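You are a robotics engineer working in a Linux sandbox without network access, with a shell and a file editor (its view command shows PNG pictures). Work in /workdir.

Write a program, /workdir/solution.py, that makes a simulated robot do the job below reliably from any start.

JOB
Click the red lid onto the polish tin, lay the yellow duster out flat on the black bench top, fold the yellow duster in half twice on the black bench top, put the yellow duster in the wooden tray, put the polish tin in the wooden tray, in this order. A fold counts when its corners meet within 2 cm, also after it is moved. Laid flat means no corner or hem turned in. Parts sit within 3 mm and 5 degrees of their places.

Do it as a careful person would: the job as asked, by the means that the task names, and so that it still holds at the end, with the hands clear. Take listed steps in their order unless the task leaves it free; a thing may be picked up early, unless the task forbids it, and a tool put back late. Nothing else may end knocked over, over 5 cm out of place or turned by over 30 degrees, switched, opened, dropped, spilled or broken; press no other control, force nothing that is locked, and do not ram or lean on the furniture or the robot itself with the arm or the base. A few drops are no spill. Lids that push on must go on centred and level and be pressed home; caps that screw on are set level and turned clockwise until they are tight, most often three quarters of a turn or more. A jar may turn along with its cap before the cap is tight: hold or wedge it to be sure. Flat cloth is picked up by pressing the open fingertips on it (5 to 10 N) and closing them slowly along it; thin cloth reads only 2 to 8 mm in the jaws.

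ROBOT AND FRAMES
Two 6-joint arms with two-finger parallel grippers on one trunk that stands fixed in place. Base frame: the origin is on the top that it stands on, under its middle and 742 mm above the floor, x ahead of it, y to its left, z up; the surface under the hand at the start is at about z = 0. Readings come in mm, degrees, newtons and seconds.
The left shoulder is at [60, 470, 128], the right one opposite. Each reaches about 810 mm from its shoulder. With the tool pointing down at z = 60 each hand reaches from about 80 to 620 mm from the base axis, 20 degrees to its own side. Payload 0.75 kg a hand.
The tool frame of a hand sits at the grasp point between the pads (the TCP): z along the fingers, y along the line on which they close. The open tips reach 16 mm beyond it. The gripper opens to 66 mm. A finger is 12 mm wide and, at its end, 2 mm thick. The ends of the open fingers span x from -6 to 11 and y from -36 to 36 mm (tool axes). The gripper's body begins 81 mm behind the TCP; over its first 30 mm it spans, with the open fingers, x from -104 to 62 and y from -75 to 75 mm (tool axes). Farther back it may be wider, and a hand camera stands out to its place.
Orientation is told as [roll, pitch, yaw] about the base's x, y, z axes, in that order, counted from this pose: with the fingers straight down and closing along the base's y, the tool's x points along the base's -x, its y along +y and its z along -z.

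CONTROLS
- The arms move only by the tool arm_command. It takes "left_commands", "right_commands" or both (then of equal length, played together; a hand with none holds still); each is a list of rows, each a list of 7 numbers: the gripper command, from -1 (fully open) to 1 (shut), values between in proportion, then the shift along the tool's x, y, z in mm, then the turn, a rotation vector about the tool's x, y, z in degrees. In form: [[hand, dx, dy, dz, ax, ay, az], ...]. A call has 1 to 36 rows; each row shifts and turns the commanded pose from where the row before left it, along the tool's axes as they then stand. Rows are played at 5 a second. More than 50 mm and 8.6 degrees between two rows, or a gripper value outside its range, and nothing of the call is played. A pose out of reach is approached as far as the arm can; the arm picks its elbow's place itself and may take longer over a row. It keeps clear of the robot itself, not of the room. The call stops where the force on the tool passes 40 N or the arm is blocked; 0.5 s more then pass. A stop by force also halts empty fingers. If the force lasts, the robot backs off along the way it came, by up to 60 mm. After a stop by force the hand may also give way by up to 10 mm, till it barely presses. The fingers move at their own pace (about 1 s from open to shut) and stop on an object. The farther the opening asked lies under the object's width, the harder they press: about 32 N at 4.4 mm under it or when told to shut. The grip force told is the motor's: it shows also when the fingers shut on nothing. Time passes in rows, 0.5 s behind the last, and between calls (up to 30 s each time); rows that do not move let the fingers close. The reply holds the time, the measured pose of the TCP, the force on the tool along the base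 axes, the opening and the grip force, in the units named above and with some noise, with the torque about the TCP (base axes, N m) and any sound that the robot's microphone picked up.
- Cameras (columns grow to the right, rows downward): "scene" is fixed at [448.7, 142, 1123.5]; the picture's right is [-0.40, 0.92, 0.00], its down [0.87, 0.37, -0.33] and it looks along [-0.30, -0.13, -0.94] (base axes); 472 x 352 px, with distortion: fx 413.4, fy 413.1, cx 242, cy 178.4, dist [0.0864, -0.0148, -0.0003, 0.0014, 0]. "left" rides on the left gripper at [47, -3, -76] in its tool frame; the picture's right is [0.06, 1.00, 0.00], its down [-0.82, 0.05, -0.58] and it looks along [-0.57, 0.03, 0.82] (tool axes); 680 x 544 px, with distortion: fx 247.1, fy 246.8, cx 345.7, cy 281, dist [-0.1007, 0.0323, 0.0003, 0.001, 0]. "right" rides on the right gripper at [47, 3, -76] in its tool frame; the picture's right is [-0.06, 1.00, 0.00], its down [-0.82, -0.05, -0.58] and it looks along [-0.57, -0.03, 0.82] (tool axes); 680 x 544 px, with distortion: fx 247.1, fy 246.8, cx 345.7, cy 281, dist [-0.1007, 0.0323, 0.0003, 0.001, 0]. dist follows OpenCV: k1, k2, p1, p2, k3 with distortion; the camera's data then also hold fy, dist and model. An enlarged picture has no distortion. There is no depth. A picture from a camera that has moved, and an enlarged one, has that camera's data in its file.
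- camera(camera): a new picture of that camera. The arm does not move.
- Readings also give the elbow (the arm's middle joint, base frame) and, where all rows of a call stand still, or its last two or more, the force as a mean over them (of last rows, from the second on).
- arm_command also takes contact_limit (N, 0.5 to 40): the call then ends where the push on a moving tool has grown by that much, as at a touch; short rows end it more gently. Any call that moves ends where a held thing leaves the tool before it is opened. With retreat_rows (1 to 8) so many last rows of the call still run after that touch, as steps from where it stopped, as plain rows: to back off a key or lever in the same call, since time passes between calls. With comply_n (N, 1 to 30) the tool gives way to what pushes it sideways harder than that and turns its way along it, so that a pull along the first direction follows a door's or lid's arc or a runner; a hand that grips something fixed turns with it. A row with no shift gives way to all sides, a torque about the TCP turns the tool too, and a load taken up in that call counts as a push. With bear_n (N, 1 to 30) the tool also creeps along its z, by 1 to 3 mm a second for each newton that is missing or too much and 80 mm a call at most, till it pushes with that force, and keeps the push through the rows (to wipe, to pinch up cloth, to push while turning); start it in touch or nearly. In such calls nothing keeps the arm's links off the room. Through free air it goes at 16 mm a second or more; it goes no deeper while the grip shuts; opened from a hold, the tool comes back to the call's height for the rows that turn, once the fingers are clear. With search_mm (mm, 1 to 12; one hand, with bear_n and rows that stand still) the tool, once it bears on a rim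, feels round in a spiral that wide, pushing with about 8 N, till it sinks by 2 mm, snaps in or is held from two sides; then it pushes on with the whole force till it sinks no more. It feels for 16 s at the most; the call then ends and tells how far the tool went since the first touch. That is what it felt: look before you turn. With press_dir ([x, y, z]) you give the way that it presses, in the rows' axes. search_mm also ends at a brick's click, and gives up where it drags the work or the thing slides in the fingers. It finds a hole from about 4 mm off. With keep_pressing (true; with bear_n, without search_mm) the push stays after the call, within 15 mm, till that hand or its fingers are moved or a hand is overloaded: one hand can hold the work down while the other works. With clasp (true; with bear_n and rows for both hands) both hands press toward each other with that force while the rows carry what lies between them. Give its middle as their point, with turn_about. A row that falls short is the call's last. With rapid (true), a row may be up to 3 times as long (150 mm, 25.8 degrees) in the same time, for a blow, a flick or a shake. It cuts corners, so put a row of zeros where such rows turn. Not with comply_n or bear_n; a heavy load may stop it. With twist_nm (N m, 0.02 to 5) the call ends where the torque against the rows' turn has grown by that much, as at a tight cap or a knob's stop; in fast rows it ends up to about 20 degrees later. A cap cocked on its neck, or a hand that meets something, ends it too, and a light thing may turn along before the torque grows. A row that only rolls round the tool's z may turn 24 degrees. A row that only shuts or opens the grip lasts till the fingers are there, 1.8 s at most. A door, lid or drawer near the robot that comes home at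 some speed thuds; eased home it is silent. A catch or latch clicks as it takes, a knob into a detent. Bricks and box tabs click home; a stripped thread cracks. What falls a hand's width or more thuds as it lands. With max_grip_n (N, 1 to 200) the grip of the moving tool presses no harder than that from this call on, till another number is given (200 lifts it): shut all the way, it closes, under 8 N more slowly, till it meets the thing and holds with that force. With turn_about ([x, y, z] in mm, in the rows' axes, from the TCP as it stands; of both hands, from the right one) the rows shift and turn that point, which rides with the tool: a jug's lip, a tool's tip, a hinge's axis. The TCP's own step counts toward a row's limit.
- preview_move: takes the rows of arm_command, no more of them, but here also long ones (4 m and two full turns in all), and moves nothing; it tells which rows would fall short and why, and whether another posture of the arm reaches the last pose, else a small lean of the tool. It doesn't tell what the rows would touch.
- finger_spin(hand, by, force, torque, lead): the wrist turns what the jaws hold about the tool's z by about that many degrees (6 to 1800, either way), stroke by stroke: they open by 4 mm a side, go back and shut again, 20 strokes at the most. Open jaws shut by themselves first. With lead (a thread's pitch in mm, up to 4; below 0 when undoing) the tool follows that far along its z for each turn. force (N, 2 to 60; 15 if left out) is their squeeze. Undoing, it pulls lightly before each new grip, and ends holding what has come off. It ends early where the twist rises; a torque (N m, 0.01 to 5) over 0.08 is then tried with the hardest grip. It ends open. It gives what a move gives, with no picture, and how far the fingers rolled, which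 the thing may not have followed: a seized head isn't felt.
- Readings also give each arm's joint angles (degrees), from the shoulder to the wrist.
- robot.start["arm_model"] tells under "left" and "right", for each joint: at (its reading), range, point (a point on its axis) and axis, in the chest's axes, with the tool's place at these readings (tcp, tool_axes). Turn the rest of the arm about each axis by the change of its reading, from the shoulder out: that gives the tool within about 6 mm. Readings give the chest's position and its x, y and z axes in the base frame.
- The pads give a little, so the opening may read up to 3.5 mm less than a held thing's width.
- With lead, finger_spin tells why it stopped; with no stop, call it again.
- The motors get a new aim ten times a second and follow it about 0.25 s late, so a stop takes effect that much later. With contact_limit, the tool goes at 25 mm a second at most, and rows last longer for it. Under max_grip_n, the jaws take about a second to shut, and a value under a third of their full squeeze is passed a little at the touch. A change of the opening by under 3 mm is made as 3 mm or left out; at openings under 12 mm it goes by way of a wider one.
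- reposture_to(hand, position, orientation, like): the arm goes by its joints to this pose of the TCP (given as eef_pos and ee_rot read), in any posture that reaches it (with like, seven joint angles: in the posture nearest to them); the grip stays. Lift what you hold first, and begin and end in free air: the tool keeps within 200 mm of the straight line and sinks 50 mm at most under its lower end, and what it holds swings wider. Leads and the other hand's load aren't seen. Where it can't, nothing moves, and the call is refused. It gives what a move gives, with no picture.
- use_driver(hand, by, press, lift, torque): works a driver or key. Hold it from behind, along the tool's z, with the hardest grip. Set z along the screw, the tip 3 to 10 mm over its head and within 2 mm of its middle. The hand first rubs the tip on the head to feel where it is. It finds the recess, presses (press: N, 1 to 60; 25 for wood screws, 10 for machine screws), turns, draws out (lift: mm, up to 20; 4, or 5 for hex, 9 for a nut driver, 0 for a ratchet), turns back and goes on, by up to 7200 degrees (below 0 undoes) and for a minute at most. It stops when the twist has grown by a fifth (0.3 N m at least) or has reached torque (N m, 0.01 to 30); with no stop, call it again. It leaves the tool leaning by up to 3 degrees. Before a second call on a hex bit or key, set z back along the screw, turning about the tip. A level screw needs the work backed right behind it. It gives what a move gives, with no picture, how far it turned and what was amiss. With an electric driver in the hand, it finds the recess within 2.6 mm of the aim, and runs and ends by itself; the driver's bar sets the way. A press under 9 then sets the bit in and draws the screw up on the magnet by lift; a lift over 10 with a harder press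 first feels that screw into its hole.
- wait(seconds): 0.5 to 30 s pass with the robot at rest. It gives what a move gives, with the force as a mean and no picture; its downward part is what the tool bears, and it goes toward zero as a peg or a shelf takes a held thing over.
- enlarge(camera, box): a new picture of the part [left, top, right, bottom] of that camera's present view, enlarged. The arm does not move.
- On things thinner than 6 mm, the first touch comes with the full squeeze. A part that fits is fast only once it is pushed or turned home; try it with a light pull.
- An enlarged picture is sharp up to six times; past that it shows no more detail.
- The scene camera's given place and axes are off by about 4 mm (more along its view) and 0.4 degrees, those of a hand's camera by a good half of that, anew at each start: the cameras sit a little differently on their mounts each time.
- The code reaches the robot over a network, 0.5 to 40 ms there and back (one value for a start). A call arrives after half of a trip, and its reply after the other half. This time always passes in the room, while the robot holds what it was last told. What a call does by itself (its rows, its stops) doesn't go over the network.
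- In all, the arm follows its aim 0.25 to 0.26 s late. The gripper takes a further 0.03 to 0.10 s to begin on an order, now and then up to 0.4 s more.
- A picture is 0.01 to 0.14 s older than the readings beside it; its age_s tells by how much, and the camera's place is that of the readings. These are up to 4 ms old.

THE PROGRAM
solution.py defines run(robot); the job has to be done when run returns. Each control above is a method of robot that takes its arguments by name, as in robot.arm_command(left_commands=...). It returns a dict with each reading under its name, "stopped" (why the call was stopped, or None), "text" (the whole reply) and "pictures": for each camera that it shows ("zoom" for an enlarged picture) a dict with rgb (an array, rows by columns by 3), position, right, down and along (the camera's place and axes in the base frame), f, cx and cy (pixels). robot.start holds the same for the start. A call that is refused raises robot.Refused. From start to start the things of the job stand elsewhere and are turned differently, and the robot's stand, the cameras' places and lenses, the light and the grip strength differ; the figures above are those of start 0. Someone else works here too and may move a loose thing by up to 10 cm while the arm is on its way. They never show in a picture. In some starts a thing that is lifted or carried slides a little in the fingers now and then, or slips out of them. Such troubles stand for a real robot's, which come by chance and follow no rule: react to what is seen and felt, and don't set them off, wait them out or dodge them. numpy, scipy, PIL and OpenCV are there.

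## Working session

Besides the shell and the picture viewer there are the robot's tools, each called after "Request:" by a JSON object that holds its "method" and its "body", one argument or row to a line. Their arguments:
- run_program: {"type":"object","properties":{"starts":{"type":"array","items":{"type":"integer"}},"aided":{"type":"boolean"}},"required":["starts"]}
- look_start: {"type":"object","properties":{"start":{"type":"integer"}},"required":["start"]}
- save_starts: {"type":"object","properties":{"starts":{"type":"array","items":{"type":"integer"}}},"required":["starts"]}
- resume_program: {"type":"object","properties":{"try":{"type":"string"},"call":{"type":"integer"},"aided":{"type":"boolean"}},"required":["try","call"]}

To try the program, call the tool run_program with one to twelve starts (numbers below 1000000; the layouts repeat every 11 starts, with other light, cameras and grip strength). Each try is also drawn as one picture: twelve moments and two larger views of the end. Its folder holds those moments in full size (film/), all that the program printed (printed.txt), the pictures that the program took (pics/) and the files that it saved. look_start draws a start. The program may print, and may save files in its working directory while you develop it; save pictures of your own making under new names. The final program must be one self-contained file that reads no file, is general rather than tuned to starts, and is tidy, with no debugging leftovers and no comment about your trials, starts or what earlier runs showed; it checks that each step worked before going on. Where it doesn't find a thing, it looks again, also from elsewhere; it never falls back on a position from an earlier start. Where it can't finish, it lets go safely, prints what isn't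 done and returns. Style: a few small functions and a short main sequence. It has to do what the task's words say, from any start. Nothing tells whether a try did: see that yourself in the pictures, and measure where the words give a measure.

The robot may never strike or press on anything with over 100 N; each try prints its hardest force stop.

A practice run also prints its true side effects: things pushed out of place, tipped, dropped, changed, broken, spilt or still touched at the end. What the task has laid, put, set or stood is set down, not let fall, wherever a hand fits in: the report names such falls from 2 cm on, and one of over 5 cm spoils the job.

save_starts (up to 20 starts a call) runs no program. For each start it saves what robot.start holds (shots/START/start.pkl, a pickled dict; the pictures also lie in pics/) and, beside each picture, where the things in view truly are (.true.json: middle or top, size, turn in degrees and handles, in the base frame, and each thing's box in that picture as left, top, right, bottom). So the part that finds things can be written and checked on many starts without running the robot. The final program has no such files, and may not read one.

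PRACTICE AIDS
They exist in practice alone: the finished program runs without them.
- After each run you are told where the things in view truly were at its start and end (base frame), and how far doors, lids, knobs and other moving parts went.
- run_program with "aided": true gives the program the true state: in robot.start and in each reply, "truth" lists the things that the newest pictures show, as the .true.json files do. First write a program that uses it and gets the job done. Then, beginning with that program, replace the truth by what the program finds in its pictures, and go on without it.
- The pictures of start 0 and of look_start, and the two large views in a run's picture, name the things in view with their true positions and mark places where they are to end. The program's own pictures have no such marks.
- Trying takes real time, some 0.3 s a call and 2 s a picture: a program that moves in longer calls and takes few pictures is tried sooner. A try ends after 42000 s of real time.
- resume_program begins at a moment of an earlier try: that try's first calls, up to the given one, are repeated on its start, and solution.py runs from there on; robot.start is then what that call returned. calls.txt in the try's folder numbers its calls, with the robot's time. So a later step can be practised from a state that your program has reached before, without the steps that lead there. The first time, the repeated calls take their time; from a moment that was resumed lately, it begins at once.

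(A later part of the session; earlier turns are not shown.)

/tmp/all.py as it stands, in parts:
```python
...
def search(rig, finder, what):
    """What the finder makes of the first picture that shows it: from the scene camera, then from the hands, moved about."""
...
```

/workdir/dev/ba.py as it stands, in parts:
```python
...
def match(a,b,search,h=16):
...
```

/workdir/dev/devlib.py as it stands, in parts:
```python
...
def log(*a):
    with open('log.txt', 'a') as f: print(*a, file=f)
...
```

Request:
{"method": "run_program", "body": {
  "starts": [110,210,200,212,103,203,105,117,107,108,208,100],
  "aided": true
}}

```text
start 110: the program ran to its end; ended at 1051 s after 765 calls; force stops 3, the hardest at 59 N; side effects: none; picture: runs/054_start110/film.png
truly, at the start (base frame, mm): polish tin middle [277.0, -281.0, 18.0], turned 155.0 degrees; polish tin lid middle [351.0, -390.0, 7.0], turned 147.0 degrees; yellow duster middle [-152.0, -170.0, 23.0], its own corners [[-109.0, -198.0, 1.0], [-106.0, -56.0, 2.0], [-104.0, -203.0, 45.0], [-201.0, -278.0, 1.0]], 23% lying open; black bench top top [90.0, -100.0, 0.0], turned 90.0 degrees; wooden tray top [218.0, 224.0, 6.0], turned 96.0 degrees; wooden tray middle [218.0, 224.0, 14.0], turned 96.0 degrees
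truly, at the end (base frame, mm): polish tin middle [283.0, -538.0, 18.0], turned 113.0 degrees; polish tin lid middle [283.0, -538.0, 33.0], turned 127.0 degrees; yellow duster middle [245.0, -275.0, 8.0], its own corners [[208.0, -363.0, 1.0], [132.0, -337.0, 23.0], [393.0, -289.0, 11.0], [325.0, -351.0, 1.0]], 36% lying open; black bench top top [90.0, -100.0, 0.0], turned 90.0 degrees; wooden tray top [217.0, 152.0, 6.0], turned 79.0 degrees; wooden tray middle [217.0, 152.0, 14.0], turned 79.0 degrees
Stopped, as time is up: the duster is not folded and in the tray; the tin is not in the tray

start 210: the program ran to its end; ended at 1054 s after 843 calls; force stops 1, the hardest at 48 N; side effects: none; picture: runs/054_start210/film.png
truly, at the start (base frame, mm): polish tin middle [333.0, -314.0, 18.0], turned 115.0 degrees; polish tin lid middle [254.0, -461.0, 7.0], turned 87.0 degrees; yellow duster middle [-141.0, -60.0, 23.0], its own corners [[-80.0, -84.0, 1.0], [-99.0, 50.0, 2.0], [-107.0, -101.0, 10.0], [-190.0, -171.0, 1.0]], 22% lying open; black bench top top [90.0, 0.0, 0.0], turned 90.0 degrees; wooden tray top [145.0, 232.0, 6.0], turned 97.0 degrees; wooden tray middle [145.0, 232.0, 14.0], turned 97.0 degrees
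truly, at the end (base frame, mm): polish tin middle [283.0, -536.0, 18.0], turned 76.0 degrees; polish tin lid middle [283.0, -536.0, 33.0], turned 85.0 degrees; yellow duster middle [207.0, -149.0, 1.0], its own corners [[60.0, -319.0, 1.0], [75.0, -32.0, 1.0], [349.0, 14.0, 3.0], [374.0, -289.0, 1.0]], 100% lying open; black bench top top [90.0, 0.0, 0.0], turned 90.0 degrees; wooden tray top [145.0, 232.0, 6.0], turned 97.0 degrees; wooden tray middle [145.0, 232.0, 14.0], turned 97.0 degrees
Stopped, as time is up: the duster is not folded and in the tray; the tin is not in the tray

start 200: the program ran to its end; ended at 1053 s after 788 calls; force stops 1, the hardest at 50 N; side effects: none; picture: runs/054_start200/film.png
truly, at the start (base frame, mm): polish tin middle [290.0, -128.0, 18.0], turned 77.0 degrees; polish tin lid middle [280.0, -232.0, 7.0], turned 141.0 degrees; yellow duster middle [-142.0, -60.0, 20.0], its own corners [[-95.0, -93.0, 1.0], [-82.0, 40.0, 2.0], [-134.0, -115.0, 33.0], [-145.0, -173.0, 1.0]], 24% lying open; black bench top top [90.0, 0.0, 0.0], turned 90.0 degrees; wooden tray top [203.0, 213.0, 6.0], turned 86.0 degrees; wooden tray middle [203.0, 213.0, 14.0], turned 86.0 degrees
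truly, at the end (base frame, mm): polish tin middle [279.0, -538.0, 18.0], turned 39.0 degrees; polish tin lid middle [279.0, -538.0, 33.0], turned 96.0 degrees; yellow duster middle [264.0, -312.0, 12.0], its own corners [[223.0, -426.0, 1.0], [206.0, -270.0, 19.0], [133.0, -289.0, 1.0], [227.0, -367.0, 1.0]], 32% lying open; black bench top top [90.0, 0.0, 0.0], turned 90.0 degrees; wooden tray top [203.0, 213.0, 6.0], turned 86.0 degrees; wooden tray middle [203.0, 213.0, 14.0], turned 86.0 degrees
Stopped, as time is up: the duster is not folded and in the tray; the tin is not in the tray

start 212: the program ran to its end; ended at 1072 s after 815 calls; force stops 1, the hardest at 42 N; side effects: none; picture: runs/054_start212/film.png
truly, at the start (base frame, mm): polish tin middle [287.0, -219.0, 18.0], turned -111.0 degrees; polish tin lid middle [325.0, -465.0, 7.0], turned -121.0 degrees; yellow duster middle [-170.0, -111.0, 25.0], its own corners [[-115.0, -114.0, 1.0], [-190.0, -9.0, 2.0], [-115.0, -146.0, 24.0], [-171.0, -222.0, 1.0]], 18% lying open; black bench top top [90.0, -100.0, 0.0], turned 90.0 degrees; wooden tray top [78.0, 219.0, 6.0], turned 95.0 degrees
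truly, at the end (base frame, mm): polish tin middle [281.0, -535.0, 18.0], turned -159.0 degrees; polish tin lid middle [281.0, -535.0, 33.0], turned -125.0 degrees; yellow duster middle [241.0, -113.0, 6.0], its own corners [[92.0, -231.0, 3.0], [379.0, -258.0, 1.0], [398.0, -59.0, 8.0], [159.0, -34.0, 1.0]], 70% lying open; black bench top top [90.0, -100.0, 0.0], turned 90.0 degrees; wooden tray top [78.0, 219.0, 6.0], turned 95.0 degrees; wooden tray middle [78.0, 219.0, 14.0], turned 95.0 degrees
Stopped, as time is up: the duster is not folded and in the tray; the tin is not in the tray

start 103: the program ran to its end; ended at 1051 s after 807 calls; force stops 0; side effects: none; picture: runs/054_start103/film.png
truly, at the start (base frame, mm): polish tin middle [315.0, -193.0, 18.0], turned 44.0 degrees; polish tin lid middle [216.0, -525.0, 7.0], turned -7.0 degrees; yellow duster middle [-140.0, -101.0, 24.0], its own corners [[-86.0, -123.0, 1.0], [-107.0, 2.0, 2.0], [-109.0, -140.0, 25.0], [-179.0, -208.0, 1.0]], 19% lying open; black bench top top [90.0, -100.0, 0.0], turned 90.0 degrees; wooden tray top [213.0, 179.0, 6.0], turned 85.0 degrees; wooden tray middle [213.0, 179.0, 14.0], turned 85.0 degrees
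truly, at the end (base frame, mm): polish tin middle [281.0, -541.0, 18.0], turned -2.0 degrees; polish tin lid middle [281.0, -541.0, 33.0], turned 35.0 degrees; yellow duster middle [193.0, -187.0, 2.0], its own corners [[338.0, -353.0, 1.0], [47.0, -302.0, 1.0], [46.0, -21.0, 5.0], [357.0, -43.0, 9.0]], 98% lying open; black bench top top [90.0, -100.0, 0.0], turned 90.0 degrees; wooden tray top [213.0, 182.0, 6.0], turned 85.0 degrees; wooden tray middle [213.0, 182.0, 14.0], turned 85.0 degrees
Stopped, as time is up: the duster is not folded and in the tray; the tin is not in the tray

start 203: the program ran to its end; ended at 1238 s after 968 calls; force stops 0; side effects: none; picture: runs/054_start203/film.png
truly, at the start (base frame, mm): polish tin middle [343.0, -540.0, 18.0], turned 112.0 degrees; polish tin lid middle [269.0, -383.0, 7.0], turned -113.0 degrees; yellow duster middle [-135.0, -170.0, 24.0], its own corners [[-75.0, -199.0, 1.0], [-100.0, -77.0, 2.0], [-114.0, -216.0, 42.0], [-145.0, -284.0, 1.0]], 21% lying open; black bench top top [90.0, -100.0, 0.0], turned 90.0 degrees; wooden tray top [188.0, 237.0, 6.0], turned 107.0 degrees; wooden tray middle [188.0, 237.0, 14.0], turned 107.0 degrees
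truly, at the end (base frame, mm): polish tin middle [344.0, -540.0, 18.0], turned 112.0 degrees; polish tin lid middle [344.0, -540.0, 33.0], turned -150.0 degrees; yellow duster middle [307.0, -127.0, 11.0], its own corners [[363.0, -191.0, 3.0], [376.0, -164.0, 1.0], [361.0, -191.0, 2.0], [333.0, -164.0, 15.0]], 22% lying open; black bench top top [90.0, -100.0, 0.0], turned 90.0 degrees; wooden tray top [188.0, 238.0, 6.0], turned 107.0 degrees; wooden tray middle [188.0, 238.0, 14.0], turned 107.0 degrees
Stopped, as time is up: the duster is not folded and in the tray; the tin is not in the tray

start 105: the program ran to its end; ended at 1158 s after 900 calls; force stops 4, the hardest at 49 N; side effects: none; picture: runs/054_start105/film.png
truly, at the start (base frame, mm): polish tin middle [251.0, -212.0, 18.0], turned 168.0 degrees; polish tin lid middle [300.0, -333.0, 7.0], turned -88.0 degrees; yellow duster middle [-196.0, -110.0, 25.0], its own corners [[-164.0, -148.0, 1.0], [-145.0, -19.0, 2.0], [-147.0, -116.0, 59.0], [-212.0, -218.0, 7.0]], 18% lying open; black bench top top [90.0, -100.0, 0.0], turned 90.0 degrees; wooden tray top [73.0, 220.0, 6.0], turned 91.0 degrees
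truly, at the end (base frame, mm): polish tin middle [282.0, -541.0, 18.0], turned 113.0 degrees; polish tin lid middle [282.0, -541.0, 33.0], turned -120.0 degrees; yellow duster middle [321.0, -110.0, 15.0], its own corners [[335.0, -182.0, 1.0], [364.0, -164.0, 1.0], [327.0, -47.0, 1.0], [323.0, -130.0, 3.0]], 18% lying open; black bench top top [90.0, -100.0, 0.0], turned 90.0 degrees; wooden tray top [79.0, 218.0, 6.0], turned 90.0 degrees; wooden tray middle [79.0, 218.0, 14.0], turned 90.0 degrees
Stopped, as time is up: the duster is not folded and in the tray; the tin is not in the tray

start 117: the program ran to its end; ended at 1048 s after 779 calls; force stops 0; side effects: none; picture: runs/054_start117/film.png
truly, at the start (base frame, mm): polish tin middle [100.0, 133.0, 18.0], turned 92.0 degrees; polish tin lid middle [64.0, 254.0, 7.0], turned 35.0 degrees; yellow duster middle [487.0, 30.0, 22.0], its own corners [[431.0, 61.0, 1.0], [433.0, -67.0, 2.0], [540.0, 110.0, 29.0], [514.0, 144.0, 1.0]], 23% lying open; black bench top top [260.0, -50.0, 0.0], turned -90.0 degrees; wooden tray top [235.0, -248.0, 6.0], turned -97.0 degrees; wooden tray middle [235.0, -248.0, 14.0], turned -97.0 degrees
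truly, at the end (base frame, mm): polish tin middle [278.0, 539.0, 18.0], turned 175.0 degrees; polish tin lid middle [278.0, 539.0, 33.0], turned 124.0 degrees; yellow duster middle [220.0, 142.0, 3.0], its own corners [[67.0, 300.0, 1.0], [362.0, 289.0, 1.0], [371.0, -15.0, 1.0], [76.0, 3.0, 13.0]], 96% lying open; black bench top top [260.0, -50.0, 0.0], turned -90.0 degrees; wooden tray top [235.0, -248.0, 6.0], turned -97.0 degrees; wooden tray middle [235.0, -248.0, 14.0], turned -97.0 degrees
Stopped, as time is up: the duster is not folded and in the tray; the tin is not in the tray

start 107: the program ran to its end; ended at 1053 s after 808 calls; force stops 0; side effects: none; picture: runs/054_start107/film.png
truly, at the start (base frame, mm): polish tin middle [338.0, -382.0, 18.0], turned -163.0 degrees; polish tin lid middle [314.0, -189.0, 7.0], turned -130.0 degrees; yellow duster middle [-141.0, -80.0, 25.0], its own corners [[-93.0, -109.0, 1.0], [-103.0, 23.0, 2.0], [-108.0, -115.0, 35.0], [-178.0, -186.0, 1.0]], 20% lying open; black bench top top [90.0, 0.0, 0.0], turned 90.0 degrees; wooden tray top [132.0, 213.0, 6.0], turned 95.0 degrees; wooden tray middle [132.0, 213.0, 14.0], turned 95.0 degrees
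truly, at the end (base frame, mm): polish tin middle [284.0, -539.0, 18.0], turned 179.0 degrees; polish tin lid middle [284.0, -539.0, 33.0], turned -169.0 degrees; yellow duster middle [151.0, -175.0, 7.0], its own corners [[214.0, -20.0, 1.0], [213.0, -54.0, 7.0], [132.0, -232.0, 3.0], [223.0, -231.0, 21.0]], 40% lying open; black bench top top [90.0, 0.0, 0.0], turned 90.0 degrees; wooden tray top [132.0, 213.0, 6.0], turned 95.0 degrees; wooden tray middle [132.0, 213.0, 14.0], turned 95.0 degrees
Stopped, as time is up: the duster is not folded and in the tray; the tin is not in the tray

start 108: the program ran to its end; ended at 1079 s after 804 calls; force stops 0; side effects: none; picture: runs/054_start108/film.png
truly, at the start (base frame, mm): polish tin middle [309.0, -303.0, 18.0], turned 141.0 degrees; polish tin lid middle [295.0, -422.0, 7.0], turned -18.0 degrees; yellow duster middle [-132.0, -77.0, 25.0], its own corners [[-83.0, -110.0, 1.0], [-99.0, 26.0, 2.0], [-110.0, -138.0, 14.0], [-179.0, -189.0, 1.0]], 20% lying open; black bench top top [90.0, 0.0, 0.0], turned 90.0 degrees; wooden tray top [206.0, 222.0, 6.0], turned 104.0 degrees; wooden tray middle [206.0, 222.0, 14.0], turned 104.0 degrees
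truly, at the end (base frame, mm): polish tin middle [280.0, -539.0, 18.0], turned 106.0 degrees; polish tin lid middle [280.0, -539.0, 33.0], turned -31.0 degrees; yellow duster middle [315.0, -167.0, -6.0], its own corners [[172.0, -7.0, 2.0], [425.0, -33.0, -55.0], [408.0, -314.0, -54.0], [190.0, -305.0, 1.0]], 80% lying open; black bench top top [90.0, 0.0, 0.0], turned 90.0 degrees; wooden tray top [205.0, 227.0, 6.0], turned 104.0 degrees; wooden tray middle [205.0, 227.0, 14.0], turned 104.0 degrees
Stopped, as time is up: the duster is not folded and in the tray; the tin is not in the tray

start 208: the program ran to its end; ended at 1064 s after 788 calls; force stops 0; side effects: none; picture: runs/054_start208/film.png
truly, at the start (base frame, mm): polish tin middle [343.0, -267.0, 18.0], turned 96.0 degrees; polish tin lid middle [268.0, -511.0, 7.0], turned 130.0 degrees; yellow duster middle [-189.0, -143.0, 22.0], its own corners [[-142.0, -154.0, 1.0], [-171.0, -23.0, 1.0], [-146.0, -175.0, 12.0], [-155.0, -261.0, 1.0]], 23% lying open; black bench top top [90.0, -100.0, 0.0], turned 90.0 degrees; wooden tray top [189.0, 247.0, 6.0], turned 99.0 degrees; wooden tray middle [189.0, 247.0, 14.0], turned 99.0 degrees
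truly, at the end (base frame, mm): polish tin middle [271.0, -539.0, 18.0], turned 62.0 degrees; polish tin lid middle [271.0, -539.0, 33.0], turned 142.0 degrees; yellow duster middle [149.0, -147.0, 11.0], its own corners [[95.0, -78.0, 15.0], [116.0, -299.0, 3.0], [63.0, -83.0, 8.0], [212.0, -24.0, 1.0]], 35% lying open; black bench top top [90.0, -100.0, 0.0], turned 90.0 degrees; wooden tray top [189.0, 247.0, 6.0], turned 99.0 degrees; wooden tray middle [189.0, 247.0, 14.0], turned 99.0 degrees
Stopped, as time is up: the duster is not folded and in the tray; the tin is not in the tray

start 100: the program ran to its end; ended at 1043 s after 826 calls; force stops 1, the hardest at 49 N; side effects: none; picture: runs/054_start100/film.png
truly, at the start (base frame, mm): polish tin middle [333.0, -314.0, 18.0], turned 115.0 degrees; polish tin lid middle [255.0, -461.0, 7.0], turned 87.0 degrees; yellow duster middle [-141.0, -60.0, 23.0], its own corners [[-80.0, -84.0, 1.0], [-99.0, 50.0, 2.0], [-107.0, -101.0, 10.0], [-190.0, -172.0, 1.0]], 22% lying open; black bench top top [90.0, 0.0, 0.0], turned 90.0 degrees; wooden tray top [145.0, 232.0, 6.0], turned 97.0 degrees; wooden tray middle [145.0, 232.0, 14.0], turned 97.0 degrees
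truly, at the end (base frame, mm): polish tin middle [279.0, -535.0, 18.0], turned 85.0 degrees; polish tin lid middle [279.0, -535.0, 33.0], turned 85.0 degrees; yellow duster middle [246.0, -299.0, 10.0], its own corners [[296.0, -416.0, 7.0], [273.0, -410.0, 1.0], [144.0, -319.0, 8.0], [311.0, -381.0, 1.0]], 35% lying open; black bench top top [90.0, 0.0, 0.0], turned 90.0 degrees; wooden tray top [145.0, 232.0, 6.0], turned 97.0 degrees; wooden tray middle [145.0, 232.0, 14.0], turned 97.0 degrees
Stopped, as time is up: the duster is not folded and in the tray; the tin is not in the tray
```

```bash
cd /workdir; cat > dev/o40.py <<'EOF'
"""compact timeline"""
import sys,glob,re
for d in sorted(x for r in sys.argv[1:] for x in glob.glob(f'/workdir/runs/{r}*')):
    out=[]
    for l in open(d+'/log.txt'):
        if m:=re.search(r'LIE (\d+) t=(\d+) cover=([\d.]+).*pairs (\d+) all (\d+)',l):
            c=float(m[3]); out.append(f"[{m[1]}:{c:.2f}"+(f" p{m[4]}" if 0.44<c<0.56 and int(m[4])<60 else f" a{m[5]}" if c<0.3 and int(m[5])<110 else '')+']')
        elif m:=re.match(r'> sheet (\S+) twist (\S+) length (\d+)',l): out.append(f"{m[1]}{m[3]}")
        elif m:=re.match(r'> (fetch|draw_out|bring_over|fold_once|fold_again|scoop|slide) t=(\d+)',l): out.append(m[1][:8]+('@'+m[2] if 'fold' in m[1] else ''))
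        elif m:=re.match(r'> unfold t=(\d+)',l): out.append(f"\n    UNFOLD@{m[1]}")
        elif m:=re.match(r'> lay_out t=(\d+)',l): out.append(f"LAY@{m[1]}")
        elif l.startswith('> tug'): out.append('tug:'+''.join(x[0] for x in re.findall('stroke|pull',l)))
        elif m:=re.search(r'tauten .* moved \[([^\]]*)\]',l): out.append(f"T{abs(float(m[1].split()[1])):.0f}")
        elif re.match(r'   pinch .* False',l): out.append('MISS')
        elif 'DISTURBED' in l: out.append('DISTURBED')
        elif 'STOP' in l and 'contact' not in l and 'touch' not in l: out.append('STOP')
    print(d[-3:],' '.join(out))
EOF
python3 dev/o40.py 054; grep -h STOP runs/054*/log.txt | cut -c1-60 | sed 's/t=[0-9]*//' | sort | uniq -c | sort -rn | head
```

```text
100 LAY@58 [1:0.19] [2:0.19] fetch [3:0.36] -x303 [4:0.73] +x311 [5:0.96] tug:ps [6:0.99] tug:s [7:0.99] tug:s [8:0.99] tug:s [9:1.00] *x311 STOP MISS [10:0.98] tug:ps [11:1.00] tug:s STOP [12:1.00] *x311 [13:0.84] tug:pp [14:1.01] tug:s [15:1.00] *x311 [16:0.83] tug:pp [17:1.01] tug:s [18:1.00] tug:s [19:1.00] tug:s [20:1.00] fold_onc@414 [21:0.50 p17] fold_aga@452 [22:0.24 a21] scoop [23:0.25 a25] 
    UNFOLD@531 [24:0.25 a25] +x151 STOP T52 [25:0.30] LAY@573 [26:0.30] draw_out [27:0.33] +x232 STOP T18 [28:0.30] draw_out [29:0.41] tug:p [30:0.47] +x265 T49 [31:0.52] -x272 STOP T9 [32:0.76] tug:pp [33:0.81] *x266 STOP T37 [34:0.81] tug:pp [35:0.98] tug:pp [36:0.98] fold_onc@844 [37:0.50 p4] fold_aga@880 [38:0.26 a10] scoop STOP [39:0.26 a30] 
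    UNFOLD@958 [40:0.27 a30] +x151 STOP T16 [41:0.33] LAY@1000 [42:0.33] draw_out [43:0.28] tug:p
103 LAY@84 [1:0.12] [2:0.11] fetch [3:0.13 a72] draw_out [4:0.36] +x310 [5:0.42] -x280 MISS [6:0.43] -x262 T44 [7:0.89] *x302 [8:0.74] tug:pp [9:0.97] tug:p [10:0.97] fold_onc@314 [11:0.48 p9] fold_aga@350 [12:0.26 a30] scoop [13:0.27 a43] 
    UNFOLD@417 [14:0.27 a43] +x155 STOP T13 [15:0.22 a47] LAY@459 [16:0.22 a47] draw_out [17:0.39] -x305 [18:0.54] draw_out [19:0.27] -x260 STOP T8 [20:0.32] draw_out [21:0.27] -x146 STOP MISS [22:0.26] -x246 STOP T4 [23:0.30] draw_out [24:0.29] tug:p [25:0.33] +x311 [26:0.38] tug:p [27:0.47] -x193 STOP T14 [28:0.68] -x252 STOP T16 [29:0.87] *x304 [30:0.83] tug:pp [31:0.96] *x261 STOP T27 [32:0.79] tug:pp [33:0.97] *x311 [34:0.74] tug:pp [35:0.97] tug:s
105 LAY@59 [1:0.17] [2:0.16] fetch [3:0.38] +x211 STOP T26 [4:0.65] -x303 [5:0.72] +x311 [6:0.90] tug:pp [7:0.90] *x311 [8:0.76] tug:pp [9:1.01] fold_onc@269 [10:0.51 p11] fold_aga@299 [11:0.24 a15] scoop STOP [12:0.25 a32] 
    UNFOLD@368 [13:0.25 a32] +x158 STOP T42 [14:0.29] LAY@409 [15:0.30] draw_out [16:0.22] draw_out [17:0.21 a58] tug:p [18:0.23 a69] +x135 STOP T12 [19:0.19 a61] draw_out [20:0.38] tug:p [21:0.42] -x320 [22:0.60] +x311 STOP MISS [23:0.60] +x308 STOP MISS [24:0.59] +x301 STOP MISS [25:0.59] +x226 MISS [26:0.60] +x283 T31 [27:0.81] tug:pp [28:0.93] -x311 MISS [29:0.92] -x302 -x240 STOP T33 [30:0.79] *x288 T25 [31:0.83] tug:pp [32:1.00] tug:ss [33:0.99] fold_onc@904 [34:0.50 p12] fold_aga@941 [35:0.25 a22] scoop MISS [36:0.26 a20] scoop STOP [37:0.25 a35] 
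    UNFOLD@1053 [38:0.25 a35] +x151 [39:0.23] +x154 [40:0.18] +x161 LAY@1154
107 LAY@57 [1:0.19] [2:0.18] fetch [3:0.23] draw_out [4:0.35] +x325 [5:0.44] -x233 STOP T6 [6:0.56] +x263 STOP T37 [7:0.79] -x242 STOP T12 [8:0.81] *x265 STOP T18 [9:0.74] tug:pp [10:0.96] *x254 STOP T35 [11:0.78] tug:pp [12:1.00] tug:sp [13:0.97] tug:ss [14:0.93] tug:ps [15:0.97] *x311 [16:0.76] tug:pp [17:1.00] tug:s [18:1.00] tug:s [19:1.00] tug:s [20:1.00] fold_onc@536 [21:0.51 p17] fold_aga@574 MISS [22:0.47 p16] fold_aga@605 MISS [23:0.47 p16] fold_aga@635 [24:0.29 a72] 
    UNFOLD@670 [25:0.29 a72] +x148 STOP T9 [26:0.48 p18] -x293 STOP T10 [27:0.41] LAY@750 [28:0.41] +x311 [29:0.45] -x229 STOP T6 [30:0.44] draw_out [31:0.36] tug:p [32:0.41] -x266 STOP T19 [33:0.41] +x260 STOP T16 [34:0.41] -x263 STOP T5 [35:0.41] +x238 STOP T9 [36:0.38] -x263 STOP T17
108 LAY@50 [1:0.15] [2:0.15] fetch [3:0.16] [4:0.16] fetch [5:0.18] draw_out [6:0.24] draw_out [7:0.45] -x298 DISTURBED [8:0.47] +x304 [9:0.46] tug:p [10:0.53] -x228 [11:0.79] tug:pp [12:0.86] *x306 [13:0.75] tug:pp [14:0.95] *x253 [15:0.56] tug:pp [16:0.85] -x311 MISS [17:0.83] -x304 -x244 -x197 [18:0.83] *x311 [19:0.77] tug:pp [20:0.96] tug:pp [21:0.94] tug:s [22:0.95] *x311 [23:0.75] tug:pp [24:0.98] tug:p [25:0.98] tug:s STOP [26:0.97] tug:s STOP [27:0.96] *x310 [28:0.76] tug:pp [29:0.98] tug:s [30:0.97] tug:s [31:0.97] tug:s STOP [32:0.96] *x311 [33:0.77] tug:pp [34:0.98] tug:p [35:0.98] tug:s STOP [36:0.96] tug:s [37:0.95] *x311 [38:0.79] tug:pp [39:0.98] tug:s [40:0.97] tug:s [41:0.96] *x260 [42:0.74] tug:pp [43:0.96] *x311 [44:0.80] tug:pp [45:0.98] tug:ss [46:0.90] *x298
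110 LAY@57 [1:0.18] [2:0.14] fetch [3:0.26] draw_out [4:0.34] -x218 STOP T3 [5:0.26] draw_out [6:0.30] +x318 [7:0.32] draw_out [8:0.38] -x311 [9:0.49] -x208 STOP T12 [10:0.42] draw_out STOP MISS [11:0.47] tug:pp [12:0.48] draw_out [13:0.41] +x135 STOP T21 [14:0.70] -x304 [15:0.89] *x284 T31 [16:0.78] tug:pp [17:0.99] tug:ss [18:0.98] tug:ss [19:0.98] tug:ss [20:0.92] *x285 T29 [21:0.75] tug:pp [22:0.99] tug:ss [23:0.92] tug:ss [24:0.92] tug:pp [25:0.98] fold_onc@712 [26:0.50 p28] fold_aga@748 MISS [27:0.48 p30] fold_aga@783 [28:0.26 a39] scoop STOP STOP STOP MISS [29:0.25 a34] scoop [30:0.24 a81] 
    UNFOLD@899 [31:0.24 a81] +x147 STOP T30 [32:0.27] +x150 STOP T19 [33:0.37] LAY@974 [34:0.37] -x212 STOP T11 [35:0.35] +x205 STOP STOP T95
117 LAY@62 [1:0.22] [2:0.22] fetch [3:0.27] draw_out [4:0.28] tug:p [5:0.34] -x283 T29 [6:0.55] +x260 STOP T2 STOP [7:0.33] -x283 MISS [8:0.34] draw_out [9:0.30] +x287 T27 [10:0.50] -x311 [11:0.93] tug:pp [12:0.96] tug:p [13:0.98] tug:s [14:0.97] tug:s [15:0.97] fold_onc@401 [16:0.50 p29] fold_aga@437 [17:0.25 a26] scoop [18:0.25 a24] 
    UNFOLD@515 [19:0.25 a24] +x161 STOP T53 [20:0.19] LAY@558 [21:0.19] draw_out [22:0.26] draw_out [23:0.40] tug:p [24:0.43] -x261 STOP T35 [25:0.43] +x311 [26:0.45] -x258 STOP T4 [27:0.41] +x312 [28:0.50 p51] draw_out [29:0.33] +x274 T41 [30:0.34] draw_out [31:0.34] tug:p [32:0.35] +x220 STOP T39 [33:0.47] -x215 STOP T19 [34:0.65] +x305 [35:0.83] *x241 [36:0.88] tug:pp
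200 LAY@63 [1:0.22] [2:0.21] fetch [3:0.39] draw_out [4:0.30] +x235 STOP T19 [5:0.41] -x155 MISS [6:0.42] +x146 STOP T19 [7:0.56] tug:pp [8:0.60] +x291 STOP T13 [9:0.51] tug:pp [10:0.56] +x309 [11:0.50] +x151 STOP T61 [12:0.64] -x236 STOP T18 [13:0.88] *x311 [14:0.78] tug:pp [15:0.98] tug:ps [16:0.99] tug:s [17:0.99] *x311 [18:0.82] tug:pp [19:0.98] tug:pp [20:0.95] tug:s [21:0.95] tug:s [22:0.95] *x310 [23:0.78] tug:pp [24:0.99] tug:ps [25:0.98] tug:s STOP [26:0.98] tug:p [27:0.98] fold_onc@686 [28:0.50 p21] fold_aga@723 STOP [29:0.24 a32] scoop STOP [30:0.26 a36] 
    UNFOLD@799 [31:0.27 a36] +x149 STOP T10 [32:0.21] +x142 STOP T26 [33:0.20] +x176 STOP T22 LAY@911 [34:0.17] tug:p [35:0.20] draw_out STOP [36:0.21] +x219 STOP T14 [37:0.20] tug:p [38:0.21] draw_out [39:0.27] tug:p
203 LAY@38 [1:0.21] [2:0.20] fetch [3:0.28] draw_out [4:0.34] tug:p [5:0.36] -x235 [6:0.36] +x225 [7:0.32] draw_out [8:0.47] +x245 [9:0.58] -x155 [10:0.74] -x242 [11:0.92] tug:pp [12:0.96] tug:pp [13:0.97] tug:s [14:0.96] tug:p [15:0.96] *x311 [16:0.84] tug:pp [17:1.00] *x311 [18:0.85] tug:pp [19:1.00] tug:s STOP [20:1.00] tug:s STOP [21:1.00] tug:s [22:1.00] *x311 [23:0.85] tug:pp [24:1.00] tug:s STOP [25:1.00] tug:s STOP [26:1.00] tug:s STOP [27:1.00] *x311 [28:0.86] tug:pp [29:1.00] tug:s STOP [30:1.00] tug:s STOP [31:1.00] tug:s STOP [32:1.00] *x311 [33:0.85] tug:pp [34:1.00] tug:s [35:1.00] tug:s STOP [36:0.99] tug:s [37:0.98] *x311 [38:0.84] tug:pp [39:1.00] tug:s [40:0.99] tug:s [41:1.00] tug:s STOP [42:0.99] *x311 [43:0.86] tug:pp [44:1.00] tug:s [45:0.99] tug:s [46:0.99] tug:s [47:0.99] fold_onc@1018 [48:0.51 p37] fold_aga@1054 [49:0.26 a49] scoop STOP [50:0.26 a45] 
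    UNFOLD@1131 [51:0.26 a45] +x165 [52:0.25 a44] +x155 [53:0.23 a45] +x157 LAY@1235
208 LAY@62 [1:0.21] [2:0.20] fetch [3:0.21] draw_out [4:0.30] tug:p [5:0.32] -x311 [6:0.38] +x217 STOP T43 [7:0.58] -x210 STOP T44 [8:0.86] *x311 [9:0.83] tug:pp [10:0.99] tug:p [11:1.00] fold_onc@321 [12:0.51 p11] fold_aga@359 [13:0.25 a21] scoop [14:0.25 a19] 
    UNFOLD@441 [15:0.25 a19] +x155 STOP T36 [16:0.45] +x280 T30 [17:0.69] LAY@526 [18:0.70] tug:pp [19:0.83] *x304 [20:0.83] tug:pp [21:1.00] fold_onc@593 [22:0.51 p9] fold_aga@630 MISS [23:0.48 p8] fold_aga@665 [24:0.27 a60] 
    UNFOLD@697 [25:0.27 a60] +x139 STOP T11 [26:0.21 a42] +x153 STOP T6 [27:0.17 a63] +x153 STOP T14 LAY@798 [28:0.17 a75] tug:p [29:0.19 a79] draw_out [30:0.20] tug:p [31:0.21 a107] draw_out [32:0.26] +x202 T114 [33:0.38] tug:p [34:0.40] -x262 [35:0.48] draw_out [36:0.33] -x298
210 LAY@56 [1:0.18] [2:0.17] fetch [3:0.36] -x311 [4:0.62] +x254 STOP T42 [5:0.88] *x227 STOP T12 [6:0.57] tug:pp [7:0.71] -x311 [8:0.95] *x311 [9:0.83] tug:pp [10:1.01] fold_onc@290 [11:0.50 p7] fold_aga@327 [12:0.25 a7] scoop STOP MISS [13:0.25 a6] scoop MISS [14:0.25 a17] scoop STOP MISS [15:0.25 a30] 
    UNFOLD@470 [16:0.25 a30] +x156 STOP T10 [17:0.31] LAY@504 [18:0.30] draw_out [19:0.58] +x281 T32 [20:0.90] tug:pp [21:0.94] *x311 [22:0.81] tug:pp [23:0.99] tug:s [24:0.99] tug:s STOP [25:0.99] tug:s STOP [26:0.99] *x311 [27:0.80] tug:pp [28:1.00] tug:s [29:0.99] tug:s STOP [30:0.99] tug:s STOP [31:1.00] *x311 [32:0.82] tug:pp [33:1.00] tug:s STOP [34:1.00] tug:s [35:0.99] tug:s [36:0.99] *x311 [37:0.82] tug:pp [38:1.00] tug:s [39:0.99] tug:s STOP [40:1.00] tug:s STOP [41:1.00] *x311 [42:0.82] tug:pp [43:1.00] tug:s STOP [44:1.00] tug:s STOP [45:1.00] tug:s STOP
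212 LAY@66 [1:0.16] [2:0.16] fetch [3:0.32] draw_out [4:0.29] +x311 [5:0.55] tug:p [6:0.58] -x311 [7:0.97] tug:pp [8:0.99] fold_onc@230 [9:0.49 p17] fold_aga@265 MISS [10:0.47 p15] fold_aga@293 [11:0.26 a31] scoop STOP MISS [12:0.26 a36] scoop [13:0.26 a31] 
    UNFOLD@408 [14:0.26 a31] +x137 STOP T16 [15:0.20 a49] +x152 STOP T7 [16:0.43] -x293 STOP T11 LAY@514 [17:0.45] -x296 STOP T12 [18:0.94] tug:pp [19:0.98] fold_onc@571 [20:0.50 p8] fold_aga@602 [21:0.26 a42] scoop STOP [22:0.27 a35] 
    UNFOLD@677 [23:0.27 a35] +x158 STOP T12 [24:0.21 a31] +x152 STOP T16 [25:0.20 a72] +x150 STOP T18 LAY@784 [26:0.30] tug:p [27:0.33] +x156 STOP T39 [28:0.55] -x208 STOP T18 [29:0.70] -x300 [30:0.63] +x207 STOP T11 [31:0.71] -x249 [32:0.84] *x233 [33:0.83] -x228
     23    STOP  stopped in row 2 (right hand): the force on th
     15    STOP  stopped in row 3 (right hand): the force on th
     10    STOP  stopped in row 8 (left hand): the arm was bloc
      9    STOP  stopped in row 4 (right hand): the force on th
      7    STOP  stopped in row 7 (left hand): the arm was bloc
      7    STOP  stopped in row 5 (right hand): the force on th
      6    STOP  stopped in row 6 (right hand): the force on th
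      3    STOP  stopped in row 7 (left hand): the arm was blo
      3    STOP  stopped in row 6 (left hand): the arm was bloc
      2    STOP  stopped in row 9 (left hand): the arm was bloc
```

```bash
cd /workdir && ls -l --time-style=full-iso runs/054_start203 | awk '{print $6,$7,$9}' | sort | sed -n '2p;3p;50p;100p;150p;$p'; grep -h "LIE" runs/054_start203/log.txt | awk '{print $3,$4}' | sed -n '1p;25p;50p'; ls -l --time-style=full-iso runs/054_start203/t_{01,25,50}lie.pkl | awk '{print $7}'; ls -l --time-style=full-iso runs/053_start110/t_{01,13}lie.pkl | awk '{print $7}'; nproc; uptime; free -g
```

```text
1970-01-01 00:00:00.000000000 calls.txt
1970-01-01 00:00:00.000000000 film.png
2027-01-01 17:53:54.370719089 t_12lie.pkl
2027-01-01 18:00:59.404208680 k_27lie.png
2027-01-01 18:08:07.244940154 k_42lie.pkl
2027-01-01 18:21:17.808253212 film
1 t=38
25 t=612
50 t=1131
17:41:53.807226788
18:00:29.881411415
18:15:21.173090320
15:03:07.674940814
15:56:13.598646253
2
 18:32:10 up  2:15,  0 users,  load average: 0.00, 0.07, 0.13
               total        used        free      shared  buff/cache   available
Mem:               3           0           3           0           0           3
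Swap:              0           0           0
```

```bash
cd /workdir && grep -h "STOP" runs/054*/log.txt | grep -v "the force on the tool grew\|had grown" | cut -c1-330 | head -70
```

```text
   STOP t=225 stopped in row 3 (left hand): the held thing left the tool; the commanded pose is now the measured one {'left': (array([ 99. , -84.6,  10. ]), [-0.2, 4.9, -1.1]), 'right': (array([320.5, -89. ,   6.3]), [2.2, 1.9, 0.3])}
   STOP t=260 stopped in row 2 (right hand): the arm was blocked (arm near the robot's body); the commanded pose is now the measured one {'right': (array([  68.3, -306.2,    1.7]), [0.4, -2.1, 2.7])}
   STOP t=562 stopped in row 5 (right hand): the held thing left the tool; the commanded pose is now the measured one {'right': (array([  35.9, -204. ,  291.3]), [-0.2, -1.5, -1.2])}
   STOP t=627 stopped in row 3 (right hand): the force on the tool changed by as much as was asked; the commanded pose now lies on the row's line, as far along as the tool got {'right': (array([  32.8, -247.6,  296.1]), [-1.7, 2.2, -2.5])}
   STOP t=745 stopped in row 2 (right hand): the force on the tool changed by as much as was asked; the commanded pose now lies on the row's line, as far along as the tool got {'right': (array([ 476.9, -265.4,  310.5]), [0.0, -0.2, 1.2])}
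   STOP t=798 stopped in row 5 (right hand): the force on the tool changed by as much as was asked; the commanded pose now lies on the row's line, as far along as the tool got {'right': (array([  36.5, -284.2,  302.2]), [1.4, 3.9, 2.8])}
   STOP t=926 stopped in row 2 (right hand): the force on the tool passed its limit at 49 N (the readings are from after the stop); the commanded pose is now the measured one {'left': (array([192. , -10.9,   8.5]), [0.8, -1.9, 3.1]), 'right': (array([ 189.7, -116. ,    9.2]), [-1.2, 0.3, 0.9])}
   STOP t=989 stopped in row 3 (right hand): the force on the tool changed by as much as was asked; the commanded pose now lies on the row's line, as far along as the tool got {'right': (array([  35.6, -172.7,  287.3]), [0.2, 2.0, 0.9])}
   STOP t=448 stopped in row 2 (right hand): the force on the tool changed by as much as was asked; the commanded pose now lies on the row's line, as far along as the tool got {'right': (array([  31.8, -171.1,  296.6]), [-1.6, 2.4, 1.7])}
   STOP t=588 stopped in row 2 (right hand): the force on the tool changed by as much as was asked; the commanded pose now lies on the row's line, as far along as the tool got {'right': (array([ 475.9, -241.2,  313.7]), [5.0, 1.4, 4.2])}
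   STOP t=651 stopped in row 3 (right hand): the held thing left the tool; the commanded pose is now the measured one {'left': (array([ 278.3, -235.7,   10. ]), [-1.9, 7.5, 0.6]), 'right': (array([ 298.1, -322. ,   15.8]), [1.1, 0.5, 0.6])}
   STOP t=692 stopped in row 2 (right hand): the force on the tool changed by as much as was asked; the commanded pose now lies on the row's line, as far along as the tool got {'right': (array([ 473.6, -213.8,  309.2]), [6.6, 3.1, 4.9])}
   STOP t=827 stopped in row 4 (right hand): the force on the tool changed by as much as was asked; the commanded pose now lies on the row's line, as far along as the tool got {'right': (array([ 471.1, -185.4,  301.1]), [-1.6, -1.8, -1.7])}
   STOP t=868 stopped in row 3 (right hand): the force on the tool changed by as much as was asked; the commanded pose now lies on the row's line, as far along as the tool got {'right': (array([ 472.2, -254.2,  312.6]), [7.3, 3.0, 5.8])}
   STOP t=958 stopped in row 4 (right hand): the force on the tool changed by as much as was asked; the commanded pose now lies on the row's line, as far along as the tool got {'right': (array([  36. , -288. ,  297.8]), [0.7, 6.4, 3.4])}
   STOP t=115 stopped in row 4 (right hand): the force on the tool changed by as much as was asked; the commanded pose now lies on the row's line, as far along as the tool got {'right': (array([  36.6, -215.5,  307.1]), [0.3, 1.3, 1.6])}
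   STOP t=347 stopped in row 6 (right hand): the held thing left the tool; the commanded pose is now the measured one {'left': (array([216.7, -15.6,   8.5]), [-0.6, 0.3, 2.0]), 'right': (array([ 205.6, -115.7,    9.6]), [0.4, 1.3, 0.6])}
   STOP t=398 stopped in row 4 (left hand): the held thing left the tool; the commanded pose is now the measured one {'right': (array([  38. , -202.2,  293.9]), [0.6, 0.2, -2.6])}
   STOP t=515 stopped in row 3 (right hand): the force on the tool changed by as much as was asked; the commanded pose now lies on the row's line, as far along as the tool got {'right': (array([  28. , -141.8,  300.7]), [-0.8, 0.7, -0.8])}
   STOP t=631 stopped in row 6 (right hand): the force on the tool passed its limit at 46 N (the readings are from after the stop) (hand on the robot's body); the commanded pose is now the measured one {'left': (array([ 314.3, -150.8,    6.9]), [0.8, 0.0, -0.1]), 'right': (array([ 145.3, -317.9,   14.9]), [0.5, 1.4, 0.0])}
   STOP t=656 stopped in row 6 (right hand): the force on the tool passed its limit at 47 N (the readings are from after the stop) (hand on the robot's body); the commanded pose is now the measured one {'left': (array([ 299.9, -162.9,    6.6]), [7.3, -13.3, 2.3]), 'right': (array([ 146.5, -315.2,   21.2]), [-1.4, 1.6, -0.1])}
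   STOP t=680 stopped in row 6 (right hand): the force on the tool passed its limit at 46 N (the readings are from after the stop) (hand on the robot's body); the commanded pose is now the measured one {'left': (array([ 302.2, -174.8,    7. ]), [5.9, -12.0, 2.2]), 'right': (array([ 139.2, -311.2,   23.1]), [0.9, 8.9, -1.4])}
   STOP t=826 stopped in row 6 (right hand): the force on the tool changed by as much as was asked; the commanded pose now lies on the row's line, as far along as the tool got {'right': (array([ 469.7, -287. ,  284.2]), [-10.7, -3.0, -7.3])}
   STOP t=1030 stopped in row 2 (right hand): the force on the tool passed its limit at 49 N (the readings are from after the stop); the commanded pose is now the measured one {'left': (array([181.7, -11.9,   8.4]), [-0.6, 2.0, 2.0]), 'right': (array([ 193. , -110.4,    9.6]), [-1.2, 0.3, 0.5])}
   STOP t=182 stopped in row 2 (right hand): the force on the tool changed by as much as was asked; the commanded pose now lies on the row's line, as far along as the tool got {'right': (array([ 477.4, -224.7,  304.4]), [5.4, 1.8, 4.0])}
   STOP t=223 stopped in row 5 (right hand): the force on the tool changed by as much as was asked; the commanded pose now lies on the row's line, as far along as the tool got {'right': (array([  35.8, -284.2,  303.7]), [1.5, 5.4, 3.8])}
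   STOP t=269 stopped in row 1 (right hand): the force on the tool changed by as much as was asked; the commanded pose now lies on the row's line, as far along as the tool got {'right': (array([ 482.3, -270.8,  282. ]), [-4.2, -2.9, -3.4])}
   STOP t=304 stopped in row 4 (right hand): the force on the tool changed by as much as was asked; the commanded pose now lies on the row's line, as far along as the tool got {'right': (array([  34.1, -269.4,  304.9]), [0.5, 5.7, 3.3])}
   STOP t=362 stopped in row 5 (right hand): the force on the tool changed by as much as was asked; the commanded pose now lies on the row's line, as far along as the tool got {'right': (array([  35.2, -286.5,  303.2]), [1.6, 4.9, 3.6])}
   STOP t=697 stopped in row 2 (right hand): the force on the tool changed by as much as was asked; the commanded pose now lies on the row's line, as far along as the tool got {'right': (array([  37.1, -157. ,  293.7]), [1.2, 2.3, 1.2])}
   STOP t=738 stopped in row 1 (right hand): the force on the tool changed by as much as was asked; the commanded pose now lies on the row's line, as far along as the tool got {'right': (array([ 472.8, -281.7,  292.2]), [-3.8, -0.9, -3.2])}
   STOP t=808 stopped in row 2 (right hand): the force on the tool changed by as much as was asked; the commanded pose now lies on the row's line, as far along as the tool got {'right': (array([ 479.6, -222.8,  302. ]), [4.0, 2.2, 4.4])}
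   STOP t=895 stopped in row 4 (right hand): the force on the tool changed by as much as was asked; the commanded pose now lies on the row's line, as far along as the tool got {'right': (array([ 473.8, -269.7,  299.6]), [-8.8, -4.3, -7.9])}
   STOP t=929 stopped in row 3 (right hand): the force on the tool changed by as much as was asked; the commanded pose now lies on the row's line, as far along as the tool got {'right': (array([  34.3, -258.7,  303.3]), [1.2, 4.9, 3.7])}
   STOP t=968 stopped in row 2 (right hand): the force on the tool changed by as much as was asked; the commanded pose now lies on the row's line, as far along as the tool got {'right': (array([ 476.4, -258.5,  308.7]), [-4.3, -2.9, -4.3])}
   STOP t=1003 stopped in row 3 (right hand): the force on the tool changed by as much as was asked; the commanded pose now lies on the row's line, as far along as the tool got {'right': (array([  34.3, -229.9,  311. ]), [0.8, 7.0, 4.0])}
   STOP t=1042 stopped in row 4 (right hand): the force on the tool changed by as much as was asked; the commanded pose now lies on the row's line, as far along as the tool got {'right': (array([ 473.1, -272.8,  303.2]), [4.0, 1.6, 3.7])}
   STOP t=612 stopped in row 8 (left hand): the arm was blocked (arm near the robot's body); the commanded pose is now the measured one {'left': (array([ 71.2, -50.7,   8.2]), [-1.0, 6.1, 1.0])}
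   STOP t=628 stopped in row 8 (left hand): the arm was blocked (arm near the robot's body); the commanded pose is now the measured one {'left': (array([ 71.5, -53.3,   8. ]), [-1.9, 6.4, 1.6])}
   STOP t=723 stopped in row 8 (left hand): the arm was blocked (arm near the robot's body); the commanded pose is now the measured one {'left': (array([ 70.2, -46. ,   7.8]), [-1.3, 6.1, 1.3])}
   STOP t=802 stopped in row 9 (left hand): the arm was blocked (arm near the robot's body); the commanded pose is now the measured one {'left': (array([ 75.4, -56.9,   7.1]), [-0.7, 4.6, 1.1])}
   STOP t=146 stopped in row 2 (right hand): the force on the tool changed by as much as was asked; the commanded pose now lies on the row's line, as far along as the tool got {'right': (array([ 476.6, -200.9,  300. ]), [9.4, 4.2, 5.5])}
   STOP t=332 stopped in row 3 (right hand): the force on the tool changed by as much as was asked; the commanded pose now lies on the row's line, as far along as the tool got {'right': (array([ 479.3, -229.3,  287.9]), [1.3, 0.1, 0.6])}
   STOP t=361 stopped in row 3 (right hand): the held thing left the tool; the commanded pose is now the measured one {'right': (array([ 348.1, -270.6,    9.2]), [-0.7, 0.2, -0.7])}
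   STOP t=459 stopped in row 3 (right hand): the force on the tool changed by as much as was asked; the commanded pose now lies on the row's line, as far along as the tool got {'right': (array([  30.5, -168. ,  301. ]), [2.4, -1.6, -4.9])}
   STOP t=830 stopped in row 5 (right hand): the force on the tool passed its limit at 59 N (the readings are from after the stop); the commanded pose is now the measured one {'left': (array([197.2, -11.2,   8.3]), [0.5, 1.2, 3.2]), 'right': (array([ 182.1, -113.7,    9.5]), [0.2, 2.1, 1.5])}
   STOP t=832 stopped in row 2 (right hand): the force on the tool passed its limit at 49 N (the readings are from after the stop); the commanded pose is now the measured one {'left': (array([197. , -11.7,   9.3]), [0.2, -0.3, 4.3]), 'right': (array([ 181.1, -109.9,    9.6]), [-0.2, 0.5, 0.0])}
   STOP t=837 stopped in row 6 (left hand): the held thing left the tool; the commanded pose is now the measured one {'left': (array([209.1, -12.7,   8. ]), [0.2, -1.6, 0.9]), 'right': (array([ 197.8, -105.6,    9.4]), [-0.1, -0.1, 2.5])}
   STOP t=925 stopped in row 2 (left hand): the held thing left the tool; the commanded pose is now the measured one {'right': (array([  38.5, -178.2,  276.6]), [-1.3, 1.2, -3.2])}
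   STOP t=963 stopped in row 3 (right hand): the force on the tool changed by as much as was asked; the commanded pose now lies on the row's line, as far along as the tool got {'right': (array([  32.1, -164. ,  286.9]), [-0.7, 0.2, 1.2])}
   STOP t=1003 stopped in row 2 (right hand): the force on the tool changed by as much as was asked; the commanded pose now lies on the row's line, as far along as the tool got {'right': (array([ 480.7, -239.7,  298. ]), [-10.3, -4.3, -7.0])}
   STOP t=1023 stopped in row 3 (left hand): the force on the tool passed its limit at 40 N (the readings are from after the stop); the commanded pose is now the measured one {'left': (array([218.3, -13.3,  26.9]), [0.2, -2.1, 0.7]), 'right': (array([ 226.7, -159.3,   13.4]), [-2.4, -0.9, -0.6])}
   STOP t=1040 stopped in row 9 (left hand): the held thing left the tool; the commanded pose is now the measured one {'right': (array([  33.8, -292.3,  294.3]), [-0.6, 1.1, 1.2])}
   STOP t=202 stopped in row 9 (left hand): the force on the tool changed by as much as was asked; the commanded pose now lies on the row's line, as far along as the tool got {'left': (array([192.3, 288.8,  84.8]), [-1.1, -3.8, 2.1])}
   STOP t=205 stopped in row 10 (right hand): the held thing left the tool; the commanded pose is now the measured one {'right': (array([104.6,  72.1, 209.4]), [-0.1, -2.4, -2.3]), 'left': (array([102.3, 308.4, 220.1]), [0.2, -0.4, 0.0])}
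   STOP t=547 stopped in row 5 (left hand): the held thing left the tool; the commanded pose is now the measured one {'left': (array([ 31.4, 216.5, 282.6]), [-0.1, 2.1, -3.1])}
   STOP t=661 stopped in row 6 (left hand): the force on the tool changed by as much as was asked; the commanded pose now lies on the row's line, as far along as the tool got {'left': (array([469.1, 279.2, 298. ]), [-11.1, 3.4, -8.6])}
   STOP t=725 stopped in row 2 (left hand): the force on the tool changed by as much as was asked; the commanded pose now lies on the row's line, as far along as the tool got {'left': (array([478.5, 251.3, 299.5]), [11.6, -3.7, 6.5])}
   STOP t=895 stopped in row 5 (left hand): the force on the tool changed by as much as was asked; the commanded pose now lies on the row's line, as far along as the tool got {'left': (array([ 34.3, 243. , 298.2]), [0.7, -4.2, 1.6])}
   STOP t=941 stopped in row 4 (left hand): the force on the tool changed by as much as was asked; the commanded pose now lies on the row's line, as far along as the tool got {'left': (array([475.2, 245.3, 292.2]), [-2.0, 1.2, -1.3])}
   STOP t=145 stopped in row 4 (right hand): the force on the tool changed by as much as was asked; the commanded pose now lies on the row's line, as far along as the tool got {'right': (array([  35.2, -239.2,  298.4]), [0.6, 3.3, 3.2])}
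   STOP t=231 stopped in row 2 (right hand): the force on the tool changed by as much as was asked; the commanded pose now lies on the row's line, as far along as the tool got {'right': (array([  32.7, -167.1,  291.3]), [0.4, 1.2, -0.8])}
   STOP t=288 stopped in row 2 (right hand): the force on the tool changed by as much as was asked; the commanded pose now lies on the row's line, as far along as the tool got {'right': (array([  34.1, -288.4,  308.3]), [0.8, 3.2, -2.8])}
   STOP t=374 stopped in row 7 (right hand): the force on the tool changed by as much as was asked; the commanded pose now lies on the row's line, as far along as the tool got {'right': (array([  34.5, -223.4,  294.3]), [0.7, 2.1, -1.3])}
   STOP t=416 stopped in row 4 (right hand): the force on the tool changed by as much as was asked; the commanded pose now lies on the row's line, as far along as the tool got {'right': (array([ 472.8, -277.8,  286.4]), [-7.5, -2.9, -4.9])}
   STOP t=666 stopped in row 9 (left hand): the arm was blocked (arm near the robot's body); the commanded pose is now the measured one {'left': (array([ 91.7, -39.1,   6.2]), [-2.5, 7.0, 1.3])}
   STOP t=738 stopped in row 4 (right hand): the held thing left the tool; the commanded pose is now the measured one {'left': (array([238.9, -45. ,   9.5]), [-1.3, 3.1, 0.9]), 'right': (array([ 248.3, -153.5,    7.3]), [0.6, -0.4, 3.4])}
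   STOP t=768 stopped in row 2 (right hand): the force on the tool passed its limit at 50 N (the readings are from after the stop); the commanded pose is now the measured one {'left': (array([193.7, -20.4,  10.1]), [1.5, -0.8, 3.1]), 'right': (array([ 187. , -114.8,    7.9]), [-1.3, -0.7, -0.5])}
   STOP t=826 stopped in row 2 (right hand): the force on the tool changed by as much as was asked; the commanded pose now lies on the row's line, as far along as the tool got {'right': (array([  33.5, -163.4,  286. ]), [-0.6, 1.8, -1.8])}
   STOP t=864 stopped in row 4 (right hand): the force on the tool changed by as much as was asked; the commanded pose now lies on the row's line, as far along as the tool got {'right': (array([  31.7, -178.8,  281.5]), [-0.4, 0.8, 0.3])}
```

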